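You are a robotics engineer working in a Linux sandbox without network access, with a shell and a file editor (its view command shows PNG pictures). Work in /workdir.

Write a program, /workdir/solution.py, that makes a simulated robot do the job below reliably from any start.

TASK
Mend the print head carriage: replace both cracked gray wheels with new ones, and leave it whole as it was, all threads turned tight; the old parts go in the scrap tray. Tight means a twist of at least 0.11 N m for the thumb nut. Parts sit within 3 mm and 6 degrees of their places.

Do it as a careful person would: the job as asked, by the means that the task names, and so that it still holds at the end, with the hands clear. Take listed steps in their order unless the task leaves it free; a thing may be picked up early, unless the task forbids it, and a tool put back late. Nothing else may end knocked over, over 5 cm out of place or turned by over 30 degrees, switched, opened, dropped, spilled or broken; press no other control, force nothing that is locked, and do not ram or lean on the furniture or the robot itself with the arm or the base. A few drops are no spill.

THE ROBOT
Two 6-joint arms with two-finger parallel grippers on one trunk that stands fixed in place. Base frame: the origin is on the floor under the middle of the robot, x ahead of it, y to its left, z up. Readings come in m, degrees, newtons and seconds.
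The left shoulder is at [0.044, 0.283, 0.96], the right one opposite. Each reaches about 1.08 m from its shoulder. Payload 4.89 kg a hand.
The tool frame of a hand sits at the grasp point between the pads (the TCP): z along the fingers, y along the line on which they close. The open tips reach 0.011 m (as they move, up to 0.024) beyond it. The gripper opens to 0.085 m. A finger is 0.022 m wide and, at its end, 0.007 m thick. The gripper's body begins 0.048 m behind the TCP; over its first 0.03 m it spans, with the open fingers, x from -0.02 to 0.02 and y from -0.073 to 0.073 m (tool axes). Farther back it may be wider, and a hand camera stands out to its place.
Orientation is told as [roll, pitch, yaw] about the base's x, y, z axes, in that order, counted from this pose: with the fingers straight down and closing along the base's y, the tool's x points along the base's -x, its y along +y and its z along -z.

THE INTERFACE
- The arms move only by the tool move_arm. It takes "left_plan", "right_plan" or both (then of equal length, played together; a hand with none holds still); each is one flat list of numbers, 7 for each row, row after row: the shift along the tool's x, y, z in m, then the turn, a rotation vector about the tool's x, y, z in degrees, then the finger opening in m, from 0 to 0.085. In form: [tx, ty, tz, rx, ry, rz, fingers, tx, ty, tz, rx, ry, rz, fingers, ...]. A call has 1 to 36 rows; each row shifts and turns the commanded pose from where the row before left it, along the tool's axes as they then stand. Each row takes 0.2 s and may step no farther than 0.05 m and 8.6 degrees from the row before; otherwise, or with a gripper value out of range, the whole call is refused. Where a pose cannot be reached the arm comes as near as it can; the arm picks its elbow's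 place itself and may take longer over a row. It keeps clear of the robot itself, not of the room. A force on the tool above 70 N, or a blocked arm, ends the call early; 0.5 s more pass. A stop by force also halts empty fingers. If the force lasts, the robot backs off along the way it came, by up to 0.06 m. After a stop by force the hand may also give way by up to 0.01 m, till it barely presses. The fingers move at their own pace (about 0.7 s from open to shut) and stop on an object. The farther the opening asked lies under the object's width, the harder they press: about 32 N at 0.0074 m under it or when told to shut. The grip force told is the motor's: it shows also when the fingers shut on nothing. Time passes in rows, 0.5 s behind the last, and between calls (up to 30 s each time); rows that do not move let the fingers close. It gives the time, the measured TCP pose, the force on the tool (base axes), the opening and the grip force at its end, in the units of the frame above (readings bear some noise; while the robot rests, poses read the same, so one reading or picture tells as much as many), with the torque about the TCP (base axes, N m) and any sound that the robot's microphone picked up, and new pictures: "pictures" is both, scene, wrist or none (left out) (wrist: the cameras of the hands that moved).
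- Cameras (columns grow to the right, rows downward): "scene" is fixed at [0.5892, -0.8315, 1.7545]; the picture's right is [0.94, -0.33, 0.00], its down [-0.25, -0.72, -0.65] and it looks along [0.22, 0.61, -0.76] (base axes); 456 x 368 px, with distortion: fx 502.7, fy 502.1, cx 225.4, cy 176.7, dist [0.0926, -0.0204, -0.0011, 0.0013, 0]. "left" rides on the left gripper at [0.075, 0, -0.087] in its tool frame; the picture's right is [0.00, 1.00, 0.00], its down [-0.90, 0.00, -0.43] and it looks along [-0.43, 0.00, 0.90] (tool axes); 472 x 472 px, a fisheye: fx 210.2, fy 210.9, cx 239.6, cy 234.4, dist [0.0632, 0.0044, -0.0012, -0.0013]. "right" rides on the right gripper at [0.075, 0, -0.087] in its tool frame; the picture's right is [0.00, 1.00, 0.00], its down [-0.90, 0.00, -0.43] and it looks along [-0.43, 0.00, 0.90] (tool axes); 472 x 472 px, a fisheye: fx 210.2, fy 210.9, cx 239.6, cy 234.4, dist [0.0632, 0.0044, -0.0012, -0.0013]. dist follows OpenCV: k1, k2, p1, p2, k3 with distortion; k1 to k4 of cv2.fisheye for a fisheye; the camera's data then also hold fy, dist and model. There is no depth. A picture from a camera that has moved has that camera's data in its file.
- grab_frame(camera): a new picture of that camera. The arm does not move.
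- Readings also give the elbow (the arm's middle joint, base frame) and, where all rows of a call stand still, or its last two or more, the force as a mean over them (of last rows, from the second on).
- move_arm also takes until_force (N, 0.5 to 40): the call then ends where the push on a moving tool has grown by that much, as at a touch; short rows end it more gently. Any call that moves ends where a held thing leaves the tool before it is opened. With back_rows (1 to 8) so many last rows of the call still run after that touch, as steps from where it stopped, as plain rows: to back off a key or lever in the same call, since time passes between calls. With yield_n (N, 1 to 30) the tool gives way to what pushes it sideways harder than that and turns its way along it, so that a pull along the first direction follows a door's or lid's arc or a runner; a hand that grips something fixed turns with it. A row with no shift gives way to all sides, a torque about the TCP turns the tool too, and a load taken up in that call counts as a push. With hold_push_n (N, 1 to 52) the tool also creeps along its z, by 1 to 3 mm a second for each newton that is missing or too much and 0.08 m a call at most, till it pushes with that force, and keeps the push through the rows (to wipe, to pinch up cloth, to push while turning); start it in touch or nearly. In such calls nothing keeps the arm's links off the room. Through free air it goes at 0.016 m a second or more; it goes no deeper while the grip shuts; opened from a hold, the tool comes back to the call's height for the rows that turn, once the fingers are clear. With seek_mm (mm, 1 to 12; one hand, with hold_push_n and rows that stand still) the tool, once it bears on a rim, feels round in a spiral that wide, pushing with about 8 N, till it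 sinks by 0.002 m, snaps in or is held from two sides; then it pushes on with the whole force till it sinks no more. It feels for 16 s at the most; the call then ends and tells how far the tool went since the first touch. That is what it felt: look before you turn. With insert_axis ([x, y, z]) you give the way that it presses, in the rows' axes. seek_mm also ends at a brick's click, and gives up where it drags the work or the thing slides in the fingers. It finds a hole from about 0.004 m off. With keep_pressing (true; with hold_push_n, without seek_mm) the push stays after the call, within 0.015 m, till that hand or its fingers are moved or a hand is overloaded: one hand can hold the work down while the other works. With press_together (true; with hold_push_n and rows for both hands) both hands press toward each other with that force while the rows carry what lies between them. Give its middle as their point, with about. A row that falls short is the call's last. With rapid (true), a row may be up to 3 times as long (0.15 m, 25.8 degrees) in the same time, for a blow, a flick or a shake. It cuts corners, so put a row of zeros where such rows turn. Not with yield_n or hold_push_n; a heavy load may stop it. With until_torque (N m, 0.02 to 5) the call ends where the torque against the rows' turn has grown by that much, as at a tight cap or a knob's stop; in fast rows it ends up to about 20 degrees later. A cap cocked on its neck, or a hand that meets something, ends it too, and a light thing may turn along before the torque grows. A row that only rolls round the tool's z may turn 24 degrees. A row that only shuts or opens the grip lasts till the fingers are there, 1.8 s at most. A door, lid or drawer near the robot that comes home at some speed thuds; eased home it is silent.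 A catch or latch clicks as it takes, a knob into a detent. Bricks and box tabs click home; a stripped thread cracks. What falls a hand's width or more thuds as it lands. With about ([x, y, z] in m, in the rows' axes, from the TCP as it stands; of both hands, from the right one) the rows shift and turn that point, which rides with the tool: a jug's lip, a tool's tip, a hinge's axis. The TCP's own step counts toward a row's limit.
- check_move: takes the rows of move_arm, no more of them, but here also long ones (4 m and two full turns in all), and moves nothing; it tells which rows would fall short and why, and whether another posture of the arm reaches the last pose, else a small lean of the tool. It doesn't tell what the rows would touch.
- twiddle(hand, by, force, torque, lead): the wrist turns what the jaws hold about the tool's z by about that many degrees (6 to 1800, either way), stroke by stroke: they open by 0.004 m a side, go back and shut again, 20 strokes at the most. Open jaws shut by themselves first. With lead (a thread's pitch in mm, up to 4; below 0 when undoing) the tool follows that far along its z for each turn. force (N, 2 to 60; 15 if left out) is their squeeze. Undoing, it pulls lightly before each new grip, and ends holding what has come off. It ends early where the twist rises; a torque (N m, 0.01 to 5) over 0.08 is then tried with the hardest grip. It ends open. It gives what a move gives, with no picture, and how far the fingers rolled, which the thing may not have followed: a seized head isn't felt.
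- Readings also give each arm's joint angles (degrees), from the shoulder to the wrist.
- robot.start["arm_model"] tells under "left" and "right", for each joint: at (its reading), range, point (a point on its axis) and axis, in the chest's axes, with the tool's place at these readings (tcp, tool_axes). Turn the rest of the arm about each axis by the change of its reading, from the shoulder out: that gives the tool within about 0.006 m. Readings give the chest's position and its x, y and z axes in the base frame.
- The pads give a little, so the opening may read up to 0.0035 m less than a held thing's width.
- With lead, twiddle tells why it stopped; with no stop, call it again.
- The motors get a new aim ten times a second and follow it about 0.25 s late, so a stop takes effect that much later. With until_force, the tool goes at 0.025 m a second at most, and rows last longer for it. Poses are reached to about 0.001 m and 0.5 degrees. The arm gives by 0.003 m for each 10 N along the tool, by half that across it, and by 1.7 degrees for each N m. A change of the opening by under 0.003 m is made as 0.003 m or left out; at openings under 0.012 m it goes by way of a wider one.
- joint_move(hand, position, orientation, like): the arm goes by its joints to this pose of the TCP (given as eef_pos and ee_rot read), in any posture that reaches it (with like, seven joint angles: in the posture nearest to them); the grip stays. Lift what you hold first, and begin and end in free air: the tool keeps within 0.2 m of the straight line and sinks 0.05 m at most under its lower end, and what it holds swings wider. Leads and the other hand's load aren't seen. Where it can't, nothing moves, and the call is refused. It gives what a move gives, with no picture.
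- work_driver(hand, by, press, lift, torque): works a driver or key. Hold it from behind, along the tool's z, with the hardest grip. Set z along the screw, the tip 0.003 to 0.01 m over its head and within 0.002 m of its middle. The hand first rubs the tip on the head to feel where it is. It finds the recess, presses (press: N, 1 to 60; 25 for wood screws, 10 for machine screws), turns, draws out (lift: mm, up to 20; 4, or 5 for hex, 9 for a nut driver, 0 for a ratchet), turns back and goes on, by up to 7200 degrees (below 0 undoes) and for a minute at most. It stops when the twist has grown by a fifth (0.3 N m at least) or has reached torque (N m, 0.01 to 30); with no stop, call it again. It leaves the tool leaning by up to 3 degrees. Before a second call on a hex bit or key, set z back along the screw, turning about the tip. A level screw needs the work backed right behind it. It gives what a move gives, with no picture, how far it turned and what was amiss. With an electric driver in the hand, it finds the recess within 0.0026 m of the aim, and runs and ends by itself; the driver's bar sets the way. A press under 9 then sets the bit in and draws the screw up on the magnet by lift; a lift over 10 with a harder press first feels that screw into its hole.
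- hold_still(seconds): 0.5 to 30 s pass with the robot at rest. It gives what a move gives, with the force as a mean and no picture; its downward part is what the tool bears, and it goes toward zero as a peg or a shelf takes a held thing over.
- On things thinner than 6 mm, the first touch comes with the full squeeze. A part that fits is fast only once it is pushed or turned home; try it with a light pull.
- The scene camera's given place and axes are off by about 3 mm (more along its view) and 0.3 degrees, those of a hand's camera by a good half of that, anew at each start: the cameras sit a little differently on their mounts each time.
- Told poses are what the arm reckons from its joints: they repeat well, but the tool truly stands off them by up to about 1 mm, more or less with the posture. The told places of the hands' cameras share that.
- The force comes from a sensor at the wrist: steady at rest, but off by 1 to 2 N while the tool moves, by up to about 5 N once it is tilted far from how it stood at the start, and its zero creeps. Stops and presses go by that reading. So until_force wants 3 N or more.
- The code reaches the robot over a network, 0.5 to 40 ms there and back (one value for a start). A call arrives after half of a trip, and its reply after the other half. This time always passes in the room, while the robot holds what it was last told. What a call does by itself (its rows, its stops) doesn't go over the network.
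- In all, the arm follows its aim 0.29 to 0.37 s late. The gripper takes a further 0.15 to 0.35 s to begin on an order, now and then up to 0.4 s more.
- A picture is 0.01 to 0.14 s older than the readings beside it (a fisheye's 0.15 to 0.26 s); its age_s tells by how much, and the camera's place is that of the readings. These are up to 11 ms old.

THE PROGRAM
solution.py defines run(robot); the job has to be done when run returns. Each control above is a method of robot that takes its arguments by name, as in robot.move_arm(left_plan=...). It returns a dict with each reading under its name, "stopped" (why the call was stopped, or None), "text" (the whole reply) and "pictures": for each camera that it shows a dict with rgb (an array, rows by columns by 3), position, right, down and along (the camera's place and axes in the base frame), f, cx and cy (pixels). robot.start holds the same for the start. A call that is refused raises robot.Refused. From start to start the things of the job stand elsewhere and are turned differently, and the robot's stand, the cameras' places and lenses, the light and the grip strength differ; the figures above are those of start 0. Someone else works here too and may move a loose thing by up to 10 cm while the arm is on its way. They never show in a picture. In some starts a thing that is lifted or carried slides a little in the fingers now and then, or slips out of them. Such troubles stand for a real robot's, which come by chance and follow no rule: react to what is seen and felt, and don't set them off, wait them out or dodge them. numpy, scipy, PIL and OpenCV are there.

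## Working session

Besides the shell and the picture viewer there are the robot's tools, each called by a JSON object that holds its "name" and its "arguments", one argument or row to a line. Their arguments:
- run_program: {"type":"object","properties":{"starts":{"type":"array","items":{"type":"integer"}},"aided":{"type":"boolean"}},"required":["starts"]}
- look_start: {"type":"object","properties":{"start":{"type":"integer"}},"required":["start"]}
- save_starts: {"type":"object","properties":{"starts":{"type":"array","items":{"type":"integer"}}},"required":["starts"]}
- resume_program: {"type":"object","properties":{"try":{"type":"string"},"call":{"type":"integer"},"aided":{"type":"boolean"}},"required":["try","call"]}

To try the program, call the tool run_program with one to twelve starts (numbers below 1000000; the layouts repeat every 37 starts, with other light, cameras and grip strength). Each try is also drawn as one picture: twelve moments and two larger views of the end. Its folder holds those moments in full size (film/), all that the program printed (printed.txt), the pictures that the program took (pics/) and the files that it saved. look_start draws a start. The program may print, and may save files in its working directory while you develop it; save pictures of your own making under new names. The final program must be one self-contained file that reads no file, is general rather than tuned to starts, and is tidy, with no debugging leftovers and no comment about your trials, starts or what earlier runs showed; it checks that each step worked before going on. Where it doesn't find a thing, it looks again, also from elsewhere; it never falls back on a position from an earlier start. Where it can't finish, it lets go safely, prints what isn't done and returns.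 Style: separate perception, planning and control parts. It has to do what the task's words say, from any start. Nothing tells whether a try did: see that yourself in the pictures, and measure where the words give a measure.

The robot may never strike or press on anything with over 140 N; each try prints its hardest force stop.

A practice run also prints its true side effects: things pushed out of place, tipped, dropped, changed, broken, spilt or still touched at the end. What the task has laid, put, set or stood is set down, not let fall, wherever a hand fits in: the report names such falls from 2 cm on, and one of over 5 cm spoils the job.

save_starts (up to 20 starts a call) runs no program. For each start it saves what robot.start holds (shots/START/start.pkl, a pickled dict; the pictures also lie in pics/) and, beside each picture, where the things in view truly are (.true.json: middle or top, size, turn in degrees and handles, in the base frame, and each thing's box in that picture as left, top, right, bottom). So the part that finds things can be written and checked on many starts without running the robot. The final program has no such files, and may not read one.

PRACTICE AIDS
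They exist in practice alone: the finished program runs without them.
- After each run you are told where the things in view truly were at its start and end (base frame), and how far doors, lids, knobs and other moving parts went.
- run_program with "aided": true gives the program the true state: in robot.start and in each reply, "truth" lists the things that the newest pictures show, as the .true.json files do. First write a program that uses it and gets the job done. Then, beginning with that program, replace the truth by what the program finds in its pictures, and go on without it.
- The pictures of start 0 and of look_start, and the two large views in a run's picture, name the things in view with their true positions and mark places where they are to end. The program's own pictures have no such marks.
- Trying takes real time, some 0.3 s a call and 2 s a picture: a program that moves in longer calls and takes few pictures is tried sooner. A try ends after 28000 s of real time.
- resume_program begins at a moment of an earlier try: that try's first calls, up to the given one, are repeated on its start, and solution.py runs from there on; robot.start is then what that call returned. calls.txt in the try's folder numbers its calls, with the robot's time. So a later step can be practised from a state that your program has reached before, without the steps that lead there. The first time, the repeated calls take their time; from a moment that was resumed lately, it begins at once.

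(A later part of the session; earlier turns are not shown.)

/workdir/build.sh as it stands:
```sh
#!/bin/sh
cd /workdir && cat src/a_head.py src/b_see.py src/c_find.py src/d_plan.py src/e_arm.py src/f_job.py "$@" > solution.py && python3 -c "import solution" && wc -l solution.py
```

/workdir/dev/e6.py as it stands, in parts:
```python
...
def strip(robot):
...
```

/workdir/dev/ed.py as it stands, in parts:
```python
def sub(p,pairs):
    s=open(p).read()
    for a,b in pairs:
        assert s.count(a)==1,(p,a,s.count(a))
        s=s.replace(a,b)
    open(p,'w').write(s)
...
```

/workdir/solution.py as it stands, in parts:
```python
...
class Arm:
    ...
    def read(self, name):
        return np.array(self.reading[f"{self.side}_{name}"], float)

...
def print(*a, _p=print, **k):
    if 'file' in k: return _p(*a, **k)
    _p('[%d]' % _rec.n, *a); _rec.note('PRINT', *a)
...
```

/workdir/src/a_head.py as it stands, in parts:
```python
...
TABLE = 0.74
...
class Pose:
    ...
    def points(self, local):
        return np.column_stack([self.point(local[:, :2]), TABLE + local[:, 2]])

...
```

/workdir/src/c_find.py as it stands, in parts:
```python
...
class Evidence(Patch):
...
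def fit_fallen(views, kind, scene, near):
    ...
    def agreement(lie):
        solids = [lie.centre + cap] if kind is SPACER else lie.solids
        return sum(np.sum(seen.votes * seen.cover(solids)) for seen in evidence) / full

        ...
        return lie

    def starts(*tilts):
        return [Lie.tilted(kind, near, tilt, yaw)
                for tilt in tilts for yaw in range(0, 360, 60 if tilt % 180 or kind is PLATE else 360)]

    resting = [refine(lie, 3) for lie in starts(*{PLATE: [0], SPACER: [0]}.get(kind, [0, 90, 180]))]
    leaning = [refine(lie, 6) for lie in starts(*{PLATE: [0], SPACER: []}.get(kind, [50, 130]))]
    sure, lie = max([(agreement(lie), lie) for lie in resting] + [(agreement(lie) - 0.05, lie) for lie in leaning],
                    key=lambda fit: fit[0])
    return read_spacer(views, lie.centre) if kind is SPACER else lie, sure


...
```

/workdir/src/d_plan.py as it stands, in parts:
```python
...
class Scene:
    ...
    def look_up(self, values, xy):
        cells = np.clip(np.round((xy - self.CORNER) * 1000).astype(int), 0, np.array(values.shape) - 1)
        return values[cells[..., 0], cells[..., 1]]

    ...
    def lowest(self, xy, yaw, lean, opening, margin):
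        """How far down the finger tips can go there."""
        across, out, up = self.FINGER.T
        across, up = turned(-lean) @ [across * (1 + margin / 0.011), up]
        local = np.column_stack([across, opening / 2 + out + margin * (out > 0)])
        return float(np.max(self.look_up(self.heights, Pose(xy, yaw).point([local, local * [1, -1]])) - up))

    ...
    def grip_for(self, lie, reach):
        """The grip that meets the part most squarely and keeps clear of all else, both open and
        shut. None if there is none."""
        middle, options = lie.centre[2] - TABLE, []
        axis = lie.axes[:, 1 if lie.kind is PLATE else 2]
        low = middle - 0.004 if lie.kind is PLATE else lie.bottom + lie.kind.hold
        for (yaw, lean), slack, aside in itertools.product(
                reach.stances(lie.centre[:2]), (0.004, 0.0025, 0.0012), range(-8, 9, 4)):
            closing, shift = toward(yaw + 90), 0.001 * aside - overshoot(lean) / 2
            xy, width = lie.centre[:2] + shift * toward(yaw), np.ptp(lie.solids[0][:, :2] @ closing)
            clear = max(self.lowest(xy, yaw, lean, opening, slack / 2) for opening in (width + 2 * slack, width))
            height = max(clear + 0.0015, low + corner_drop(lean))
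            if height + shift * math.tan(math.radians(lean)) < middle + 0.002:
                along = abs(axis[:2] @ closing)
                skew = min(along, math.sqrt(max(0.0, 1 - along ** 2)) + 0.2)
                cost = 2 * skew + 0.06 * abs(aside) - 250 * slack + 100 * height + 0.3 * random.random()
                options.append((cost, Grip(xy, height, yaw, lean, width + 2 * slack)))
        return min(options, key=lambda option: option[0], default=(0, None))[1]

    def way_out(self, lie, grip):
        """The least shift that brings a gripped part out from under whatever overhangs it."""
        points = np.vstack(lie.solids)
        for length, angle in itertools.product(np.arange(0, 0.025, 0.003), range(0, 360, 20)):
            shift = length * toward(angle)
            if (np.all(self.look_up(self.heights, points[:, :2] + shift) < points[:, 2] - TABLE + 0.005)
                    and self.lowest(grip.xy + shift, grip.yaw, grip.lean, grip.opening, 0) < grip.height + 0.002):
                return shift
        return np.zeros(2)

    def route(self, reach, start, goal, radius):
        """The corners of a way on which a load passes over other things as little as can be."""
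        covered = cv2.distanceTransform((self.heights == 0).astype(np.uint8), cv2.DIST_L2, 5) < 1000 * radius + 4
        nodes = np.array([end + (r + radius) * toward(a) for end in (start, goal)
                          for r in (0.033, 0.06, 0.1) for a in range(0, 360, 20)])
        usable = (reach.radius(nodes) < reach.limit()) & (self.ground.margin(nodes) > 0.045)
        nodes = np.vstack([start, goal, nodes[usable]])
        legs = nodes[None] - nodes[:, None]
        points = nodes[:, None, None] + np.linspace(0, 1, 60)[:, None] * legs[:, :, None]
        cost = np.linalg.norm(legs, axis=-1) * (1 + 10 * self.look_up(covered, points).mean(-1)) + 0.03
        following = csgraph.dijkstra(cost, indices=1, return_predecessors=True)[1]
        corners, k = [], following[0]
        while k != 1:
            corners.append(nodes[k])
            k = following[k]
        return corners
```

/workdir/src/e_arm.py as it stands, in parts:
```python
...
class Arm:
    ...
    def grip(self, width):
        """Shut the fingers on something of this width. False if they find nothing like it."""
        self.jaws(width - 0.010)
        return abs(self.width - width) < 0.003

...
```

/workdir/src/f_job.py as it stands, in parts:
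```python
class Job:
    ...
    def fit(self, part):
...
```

{"name": "run_program", "arguments": {
  "starts": [11,9,2,18,5,14],
  "aided": true
}}

```text
start 11: the program ran to its end; ended at 1699 s after 1145 calls; force stops 0; side effects: none; picture: runs/030_start11/film.png
truly, at the start (base frame, m): print head carriage middle [0.711, -0.089, 0.769], turned -162.0 degrees; brass spacer middle [0.744, -0.099, 0.754], turned -162.0 degrees; roller wheel middle [0.766, 0.161, 0.745], turned -126.0 degrees; aluminum spacer middle [0.744, -0.099, 0.775], turned -162.0 degrees; brass spacer middle [0.691, -0.116, 0.754], turned -162.0 degrees; roller wheel middle [0.869, 0.051, 0.745], turned -24.0 degrees; aluminum spacer middle [0.691, -0.116, 0.775], turned -162.0 degrees; brass spacer middle [0.705, -0.069, 0.754], turned -162.0 degrees; roller wheel middle [0.705, -0.069, 0.764], turned -162.0 degrees; front plate middle [0.711, -0.088, 0.79], turned -162.0 degrees; thumb nut middle [0.744, -0.099, 0.79], turned -162.0 degrees; thumb nut middle [0.691, -0.116, 0.79], turned -162.0 degrees; thumb nut middle [0.705, -0.069, 0.79], turned -162.0 degrees; cracked gray wheel middle [0.744, -0.099, 0.764], turned -162.0 degrees; cracked gray wheel middle [0.691, -0.116, 0.764], turned -162.0 degrees; scrap tray inside top [0.79, -0.24, 0.744], turned -90.0 degrees
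truly, at the end (base frame, m): print head carriage middle [0.706, -0.092, 0.769], turned -160.0 degrees; brass spacer middle [0.74, -0.101, 0.754], turned -160.0 degrees; roller wheel middle [0.766, 0.161, 0.745], turned -126.0 degrees; aluminum spacer middle [0.739, -0.101, 0.775], turned -138.0 degrees; brass spacer middle [0.687, -0.12, 0.754], turned -159.0 degrees; roller wheel middle [0.869, 0.051, 0.745], turned -24.0 degrees; aluminum spacer middle [0.687, -0.12, 0.775], turned -159.0 degrees; brass spacer middle [0.699, -0.073, 0.754], turned -159.0 degrees; roller wheel middle [0.699, -0.073, 0.764], turned -159.0 degrees; aluminum spacer middle [0.699, -0.073, 0.775], turned -159.0 degrees; front plate middle [0.721, -0.085, 0.772], turned -152.0 degrees; thumb nut middle [0.83, -0.125, 0.746], turned -89.0 degrees; thumb nut middle [0.687, -0.2, 0.746], turned -63.0 degrees; thumb nut middle [0.755, 0.03, 0.746], turned -49.0 degrees; cracked gray wheel middle [0.739, -0.101, 0.764], turned -160.0 degrees; cracked gray wheel middle [0.687, -0.12, 0.764], turned -159.0 degrees
[139] Trying again: the thumb nut slipped out of the fingers
[295] Trying again: DROP front plate off k1
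[321] Trying again: the fingers missed the front plate
[366] Trying again: DROP front plate on k1
[427] PLATE OK
[442] Trying again: DROP front plate off k0
[587] Trying again: the front plate is not to be seen
[726] Trying again: the front plate is not to be seen
[865] Trying again: the front plate is not to be seen
[1004] Trying again: the front plate is not to be seen
[1143] Trying again: the front plate is not to be seen
[1145] Not done: off; a; on; r; a; off; a; on; r

start 9: the program ran to its end; ended at 830 s after 502 calls; force stops 0; side effects: none; picture: runs/030_start9/film.png
truly, at the start (base frame, m): print head carriage middle [0.786, 0.245, 0.769], turned -44.0 degrees; brass spacer middle [0.78, 0.279, 0.754], turned -44.0 degrees; roller wheel middle [0.695, 0.081, 0.745], turned -169.0 degrees; aluminum spacer middle [0.78, 0.279, 0.775], turned -44.0 degrees; roller wheel middle [0.773, 0.378, 0.745], turned -26.0 degrees; brass spacer middle [0.772, 0.23, 0.754], turned -44.0 degrees; roller wheel middle [0.772, 0.23, 0.764], turned -44.0 degrees; aluminum spacer middle [0.772, 0.23, 0.775], turned -44.0 degrees; front plate middle [0.786, 0.245, 0.79], turned -44.0 degrees; thumb nut middle [0.78, 0.279, 0.79], turned -44.0 degrees; thumb nut middle [0.82, 0.24, 0.79], turned -44.0 degrees; thumb nut middle [0.772, 0.23, 0.79], turned -44.0 degrees; cracked gray wheel middle [0.78, 0.279, 0.764], turned -44.0 degrees; cracked gray wheel middle [0.82, 0.24, 0.764], turned -44.0 degrees; scrap tray inside top [0.79, -0.09, 0.744], turned -90.0 degrees; scrap tray middle [0.79, -0.09, 0.751], turned -90.0 degrees
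truly, at the end (base frame, m): print head carriage middle [0.794, 0.244, 0.769], turned -42.0 degrees; brass spacer middle [0.786, 0.278, 0.754], turned -42.0 degrees; roller wheel middle [0.695, 0.081, 0.745], turned -169.0 degrees; aluminum spacer middle [0.787, 0.278, 0.775], turned -33.0 degrees; brass spacer middle [0.828, 0.24, 0.754], turned -42.0 degrees; roller wheel middle [0.773, 0.378, 0.745], turned -26.0 degrees; aluminum spacer middle [0.828, 0.24, 0.775], turned -42.0 degrees; brass spacer middle [0.78, 0.229, 0.754], turned -43.0 degrees; roller wheel middle [0.78, 0.229, 0.764], turned -43.0 degrees; aluminum spacer middle [0.78, 0.229, 0.775], turned -44.0 degrees; front plate middle [0.845, 0.326, 0.749], turned -51.0 degrees; thumb nut middle [0.71, 0.33, 0.746], turned 149.0 degrees; thumb nut middle [0.844, 0.136, 0.746], turned -178.0 degrees; thumb nut middle [0.705, 0.16, 0.746], turned 33.0 degrees; cracked gray wheel middle [0.787, 0.278, 0.764], turned -31.0 degrees; cracked gray wheel middle [0.828, 0.24, 0.764], turned -42.0 degrees
[315] Trying again: DROP front plate off k1
[352] Trying again: the front plate does not stand there
[357] Trying again: the front plate does not stand there
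[388] Trying again: DROP front plate on k2
[410] Trying again: the fingers missed the front plate
[432] Trying again: the fingers missed the front plate
[454] Trying again: the fingers missed the front plate
[476] Trying again: the fingers missed the front plate
[498] Trying again: the fingers missed the front plate
[502] Not done: on; r; a; off; a; on; r; a; off; a; on; r

start 2: the program ran to its end; ended at 771 s after 460 calls; force stops 0; side effects: none; picture: runs/030_start2/film.png
truly, at the start (base frame, m): print head carriage middle [0.745, 0.284, 0.769], turned -96.0 degrees; roller wheel middle [0.882, 0.077, 0.745], turned 11.0 degrees; roller wheel middle [0.904, 0.236, 0.745], turned 20.0 degrees; roller wheel middle [0.724, 0.287, 0.764], turned -96.0 degrees; front plate middle [0.744, 0.284, 0.79], turned -96.0 degrees; thumb nut middle [0.767, 0.31, 0.79], turned -96.0 degrees; thumb nut middle [0.761, 0.254, 0.79], turned -96.0 degrees; thumb nut middle [0.724, 0.287, 0.79], turned -96.0 degrees; cracked gray wheel middle [0.767, 0.31, 0.764], turned -96.0 degrees; cracked gray wheel middle [0.761, 0.254, 0.764], turned -96.0 degrees; scrap tray inside top [0.769, 0.095, 0.744], turned 44.0 degrees; scrap tray middle [0.769, 0.095, 0.751], turned 44.0 degrees
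truly, at the end (base frame, m): print head carriage middle [0.75, 0.283, 0.769], turned -94.0 degrees; roller wheel middle [0.882, 0.077, 0.745], turned 11.0 degrees; aluminum spacer middle [0.772, 0.31, 0.775], turned -94.0 degrees; roller wheel middle [0.904, 0.236, 0.745], turned 20.0 degrees; roller wheel middle [0.73, 0.284, 0.764], turned -94.0 degrees; aluminum spacer middle [0.73, 0.284, 0.775], turned -94.0 degrees; front plate middle [0.862, 0.274, 0.749], turned -119.0 degrees; thumb nut middle [0.835, 0.364, 0.746], turned 27.0 degrees; thumb nut middle [0.84, 0.205, 0.746], turned 94.0 degrees; thumb nut middle [0.766, 0.399, 0.746], turned 55.0 degrees; cracked gray wheel middle [0.772, 0.309, 0.764], turned -94.0 degrees; cracked gray wheel middle [0.768, 0.254, 0.764], turned -94.0 degrees; scrap tray inside top [0.769, 0.095, 0.744], turned 44.0 degrees
[296] Trying again: DROP front plate off k2
[352] Trying again: DROP front plate on k2
[380] Trying again: the fingers missed the front plate
[396] Trying again: the fingers missed the front plate
[418] Trying again: the fingers missed the front plate
[434] Trying again: the fingers missed the front plate
[456] Trying again: the fingers missed the front plate
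[460] Not done: on; r; a; off; a; on; r; a; off; a; on; r

start 18: the program ran to its end; ended at 1354 s after 906 calls; force stops 0; side effects: none; picture: runs/030_start18/film.png
truly, at the start (base frame, m): print head carriage middle [0.861, 0.169, 0.769], turned -93.0 degrees; roller wheel middle [0.761, 0.346, 0.745], turned 102.0 degrees; roller wheel middle [0.968, 0.211, 0.745], turned 102.0 degrees; roller wheel middle [0.84, 0.17, 0.764], turned -93.0 degrees; front plate middle [0.861, 0.169, 0.79], turned -93.0 degrees; thumb nut middle [0.882, 0.196, 0.79], turned -93.0 degrees; thumb nut middle [0.879, 0.14, 0.79], turned -93.0 degrees; thumb nut middle [0.84, 0.17, 0.79], turned -93.0 degrees; cracked gray wheel middle [0.882, 0.196, 0.764], turned -93.0 degrees; cracked gray wheel middle [0.879, 0.14, 0.764], turned -93.0 degrees; scrap tray inside top [0.89, -0.09, 0.744], turned -90.0 degrees; scrap tray middle [0.89, -0.09, 0.751], turned -90.0 degrees
truly, at the end (base frame, m): print head carriage middle [0.864, 0.169, 0.769], turned -90.0 degrees; roller wheel middle [0.761, 0.346, 0.745], turned 102.0 degrees; aluminum spacer middle [0.884, 0.197, 0.775], turned -89.0 degrees; roller wheel middle [0.968, 0.211, 0.745], turned 102.0 degrees; aluminum spacer middle [0.884, 0.142, 0.775], turned -89.0 degrees; roller wheel middle [0.843, 0.169, 0.764], turned -89.0 degrees; aluminum spacer middle [0.843, 0.169, 0.775], turned -87.0 degrees; front plate middle [0.858, 0.193, 0.771], turned -101.0 degrees; thumb nut middle [0.93, 0.27, 0.746], turned 64.0 degrees; thumb nut middle [0.861, 0.049, 0.746], turned 81.0 degrees; thumb nut middle [0.8, 0.07, 0.746], turned 42.0 degrees; cracked gray wheel middle [0.884, 0.197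, 0.764], turned -90.0 degrees; cracked gray wheel middle [0.884, 0.141, 0.764], turned -90.0 degrees; scrap tray inside top [0.89, -0.09, 0.744], turned -90.0 degrees
[289] Trying again: DROP front plate off k1
[334] Trying again: DROP front plate on k1
[401] PLATE OK
[412] Trying again: DROP front plate off k0
[513] Trying again: the front plate is not to be seen
[607] Trying again: the front plate is not to be seen
[709] Trying again: the front plate is not to be seen
[803] Trying again: the front plate is not to be seen
[905] Trying again: the front plate is not to be seen
[906] Not done: off; a; on; r; a; off; a; on; r

start 5: the program ran to its end; ended at 680 s after 438 calls; force stops 0; side effects: none; picture: runs/030_start5/film.png
truly, at the start (base frame, m): print head carriage middle [0.787, 0.125, 0.769], turned -155.0 degrees; brass spacer middle [0.821, 0.118, 0.754], turned -155.0 degrees; roller wheel middle [0.885, 0.511, 0.745], turned -176.0 degrees; aluminum spacer middle [0.821, 0.118, 0.775], turned -155.0 degrees; brass spacer middle [0.77, 0.095, 0.754], turned -155.0 degrees; roller wheel middle [0.753, 0.412, 0.745], turned -168.0 degrees; aluminum spacer middle [0.77, 0.095, 0.775], turned -155.0 degrees; roller wheel middle [0.779, 0.143, 0.764], turned -155.0 degrees; front plate middle [0.787, 0.125, 0.79], turned -155.0 degrees; thumb nut middle [0.821, 0.118, 0.79], turned -155.0 degrees; thumb nut middle [0.77, 0.095, 0.79], turned -155.0 degrees; thumb nut middle [0.779, 0.143, 0.79], turned -155.0 degrees; cracked gray wheel middle [0.821, 0.118, 0.764], turned -155.0 degrees; cracked gray wheel middle [0.77, 0.095, 0.764], turned -155.0 degrees; scrap tray inside top [0.84, -0.04, 0.744], turned -90.0 degrees
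truly, at the end (base frame, m): print head carriage middle [0.798, 0.12, 0.769], turned -148.0 degrees; brass spacer middle [0.832, 0.117, 0.754], turned -148.0 degrees; roller wheel middle [0.885, 0.511, 0.745], turned -176.0 degrees; aluminum spacer middle [0.832, 0.117, 0.775], turned -132.0 degrees; brass spacer middle [0.785, 0.087, 0.754], turned -148.0 degrees; roller wheel middle [0.753, 0.412, 0.745], turned -168.0 degrees; aluminum spacer middle [0.784, 0.087, 0.775], turned -151.0 degrees; roller wheel middle [0.787, 0.137, 0.764], turned -148.0 degrees; aluminum spacer middle [0.787, 0.137, 0.775], turned -148.0 degrees; front plate middle [0.802, 0.113, 0.774], turned -148.0 degrees; thumb nut middle [0.865, 0.22, 0.746], turned -109.0 degrees; thumb nut middle [0.905, 0.174, 0.746], turned -30.0 degrees; thumb nut middle [0.785, 0.24, 0.746], turned 61.0 degrees; cracked gray wheel middle [0.832, 0.117, 0.764], turned -148.0 degrees; cracked gray wheel middle [0.785, 0.087, 0.764], turned -148.0 degrees; scrap tray inside top [0.84, -0.04, 0.744], turned -90.0 degrees
[301] Trying again: DROP front plate off k0
[362] Trying again: DROP front plate on k2
[380] Trying again: something is in the way of the hand
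[389] Trying again: something is in the way of the hand
[404] Trying again: something is in the way of the hand
[419] Trying again: something is in the way of the hand
[434] Trying again: something is in the way of the hand
[438] Not done: on; r; a; off; a; on; r; a; off; a; on; r

start 14: the program ran to its end; ended at 663 s after 396 calls; force stops 0; side effects: none; picture: runs/030_start14/film.png
truly, at the start (base frame, m): print head carriage middle [0.727, 0.005, 0.769], turned -23.0 degrees; brass spacer middle [0.709, 0.035, 0.754], turned -23.0 degrees; roller wheel middle [0.768, 0.32, 0.745], turned -100.0 degrees; aluminum spacer middle [0.709, 0.035, 0.775], turned -23.0 degrees; brass spacer middle [0.761, 0.012, 0.754], turned -23.0 degrees; roller wheel middle [0.883, 0.253, 0.745], turned -117.0 degrees; roller wheel middle [0.719, -0.014, 0.764], turned -23.0 degrees; front plate middle [0.727, 0.005, 0.79], turned -23.0 degrees; thumb nut middle [0.709, 0.035, 0.79], turned -23.0 degrees; thumb nut middle [0.761, 0.012, 0.79], turned -23.0 degrees; thumb nut middle [0.719, -0.014, 0.79], turned -23.0 degrees; cracked gray wheel middle [0.709, 0.035, 0.764], turned -23.0 degrees; cracked gray wheel middle [0.761, 0.012, 0.764], turned -23.0 degrees; scrap tray inside top [0.867, 0.054, 0.744], turned -84.0 degrees; scrap tray middle [0.867, 0.054, 0.751], turned -84.0 degrees
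truly, at the end (base frame, m): print head carriage middle [0.732, 0.005, 0.769], turned -18.0 degrees; brass spacer middle [0.711, 0.032, 0.754], turned -18.0 degrees; roller wheel middle [0.768, 0.32, 0.745], turned -100.0 degrees; aluminum spacer middle [0.711, 0.032, 0.775], turned -18.0 degrees; brass spacer middle [0.764, 0.015, 0.754], turned -18.0 degrees; aluminum spacer middle [0.764, 0.015, 0.775], turned -18.0 degrees; brass spacer middle [0.725, -0.015, 0.754], turned -18.0 degrees; roller wheel middle [0.725, -0.015, 0.764], turned -18.0 degrees; aluminum spacer middle [0.725, -0.015, 0.775], turned -18.0 degrees; front plate middle [0.599, 0.029, 0.749], turned 118.0 degrees; thumb nut middle [0.69, 0.12, 0.746], turned 82.0 degrees; thumb nut middle [0.77, 0.12, 0.746], turned -21.0 degrees; thumb nut middle [0.724, -0.114, 0.746], turned 15.0 degrees; cracked gray wheel middle [0.711, 0.032, 0.764], turned -18.0 degrees; cracked gray wheel middle [0.764, 0.015, 0.764], turned -18.0 degrees; scrap tray inside top [0.867, 0.054, 0.744], turned -84.0 degrees
[291] Trying again: DROP front plate off k1
[316] Trying again: the fingers missed the front plate
[335] Trying again: the fingers missed the front plate
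[351] Trying again: the fingers missed the front plate
[370] Trying again: the fingers missed the front plate
[392] Trying again: the fingers missed the front plate
[396] Not done: off; a; on; r; a; off; a; on; r; a; off; a; on; r
```

```bash
cd /workdir; ./build.sh; awk 'length>112{print FILENAME": "FNR": "length}' src/*.py; cat > dev/unused.py <<'EOF'
import ast,re,collections
src=open('solution.py').read(); t=ast.parse(src)
words=collections.Counter(re.findall(r'[A-Za-z_]\w*',src))
names=set()
for n in ast.walk(t):
    if isinstance(n,(ast.FunctionDef,ast.ClassDef)): names.add(n.name)
    if isinstance(n,ast.Name) and isinstance(n.ctx,ast.Store): names.add(n.id)
    if isinstance(n,ast.Attribute) and isinstance(n.ctx,ast.Store): names.add(n.attr)
    if isinstance(n,ast.alias): names.add(n.asname or n.name)
print('once:',[n for n in names if words[n]==1])
for f in ast.walk(t):
    if isinstance(f,ast.FunctionDef):
        loads={n.id for n in ast.walk(f) if isinstance(n,ast.Name) and isinstance(n.ctx,ast.Load)}
        stores={n.id for n in ast.walk(f) if isinstance(n,ast.Name) and isinstance(n.ctx,ast.Store)}|{a.arg for a in f.args.args}
        u=stores-loads-{'_','self'}
        if u: print(f.name,u)
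EOF
python dev/unused.py; grep -n "open(\|pickle\|truth\|sleep" solution.py; grep -n -B1 -A1 "^# ====" solution.py | head -40; python - <<'EOF'
import re
s=open('/workdir/solution.py').read()
print([s[:m.start()].count('\n')+1 for m in re.finditer(r'\n\n\n\n',s)], repr(s[-60:]))
EOF
```

```text
1772 solution.py
src/c_find.py: 265: 115
src/d_plan.py: 197: 113
src/d_plan.py: 212: 114
src/d_plan.py: 218: 113
once: []
13-
14:# ======================================================================================
15-# The parts. Lengths in m, angles in degrees, heights above the table.
16:# ======================================================================================
17-
--
214-
215:# ======================================================================================
216-# Perception
217:# ======================================================================================
218-
--
695-
696:# ======================================================================================
697-# Planning
698:# ======================================================================================
699-
--
926-
927:# ======================================================================================
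928-# Control
929:# ======================================================================================
930-
[400] 'for step in steps) if steps else "The carriage is mended.")\n'
```

```bash
cd /workdir; cat > dev/p48.py <<'EOF'
import sys; sys.path.insert(0,'dev')
from ed import *
sub('src/c_find.py', [
('''    sure, lie = max([(agreement(lie), lie) for lie in resting] + [(agreement(lie) - 0.05, lie) for lie in leaning],
                    key=lambda fit: fit[0])
''', '''    fits = [(agreement(lie), lie) for lie in resting] + [(agreement(lie) - 0.05, lie) for lie in leaning]
    sure, lie = max(fits, key=lambda fit: fit[0])
''')])
sub('src/d_plan.py', [
('''            clear = max(self.lowest(xy, yaw, lean, opening, slack / 2) for opening in (width + 2 * slack, width))
''', '''            clear = max(self.lowest(xy, yaw, lean, gap, slack / 2) for gap in (width + 2 * slack, width))
'''),
('''            if (np.all(self.look_up(self.heights, points[:, :2] + shift) < points[:, 2] - TABLE + 0.005)
                    and self.lowest(grip.xy + shift, grip.yaw, grip.lean, grip.opening, 0) < grip.height + 0.002):
                return shift
''', '''            over_part = self.look_up(self.heights, points[:, :2] + shift) - (points[:, 2] - TABLE)
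            over_tips = self.lowest(grip.xy + shift, grip.yaw, grip.lean, grip.opening, 0) - grip.height
            if over_part.max() < 0.005 and over_tips < 0.002:
                return shift
'''),
('''        covered = cv2.distanceTransform((self.heights == 0).astype(np.uint8), cv2.DIST_L2, 5) < 1000 * radius + 4
''', '''        clearance = cv2.distanceTransform((self.heights == 0).astype(np.uint8), cv2.DIST_L2, 5) / 1000
        covered = clearance < radius + 0.004
'''),
])
sub('src/e_arm.py', [("# Control\n", "# Control: the arms\n")])
s=open('src/f_job.py').read()
bar='# '+'='*86
open('src/f_job.py','w').write('\n\n'+bar+'\n# Control: the steps of the job\n'+bar+'\n\n'+s.lstrip('\n'))
s=open('src/b_see.py').read(); open('src/b_see.py','w').write(s.rstrip('\n')+'\n')
for f in ('c_find','b_see','d_plan','e_arm'):
    s=open(f'src/{f}.py').read(); open(f'src/{f}.py','w').write('\n\n'+s.strip('\n')+'\n')
s=open('src/a_head.py').read(); open('src/a_head.py','w').write(s.rstrip('\n')+'\n')
EOF
python dev/p48.py; ./mk.sh; python dev/h3.py | head -2; ./build.sh; python dev/unused.py; awk 'length>112' solution.py; python - <<'EOF'
import re
s=open('/workdir/solution.py').read()
print([s[:m.start()].count('\n')+1 for m in re.finditer(r'\n\n\n\n',s)])
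EOF
grep -n -B3 -A4 "^# Control\|^# Perc\|^# Plann" solution.py | cut -c1-70; cp -r src dev/src_v5; cp solution.py dev/solution_v5.py
```

```text
(0.94, -0.09) out --/-- 32/-- 35/-- |  0/20  0/18  1/16 |  6/-- 15/-- --/-- | 24/-- 22/-- 20/-- | 
(0.94, -0.09) in --/-- --/-- --/-- |  3/28  5/24  6/21 | --/-- 20/-- --/-- | 17/-- 15/-- 14/-- | 
1778 solution.py
once: []
[]
214-
215-
216-# ================================================================
217:# Perception
218-# ================================================================
219-
220-WOOD = np.array([200.0, 170.0, 128.0])  # every picture is balance
221-
--
694-
695-
696-# ================================================================
697:# Planning
698-# ================================================================
699-
700-TIP = 0.0245  # from the TCP to the tips of nearly shut fingers
701-CARRY = 0.076  # at this height of the tips, what they hold clears
--
927-
928-
929-# ================================================================
930:# Control: the arms
931-# ================================================================
932-
933-class Missed(Exception):
934-    """A step did not work out this time."""
--
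1140-
1141-
1142-# ===============================================================
1143:# Control: the steps of the job
1144-# ===============================================================
1145-
1146-class Job:
1147-    """The steps of the repair. Each raises Missed unless it has 
```

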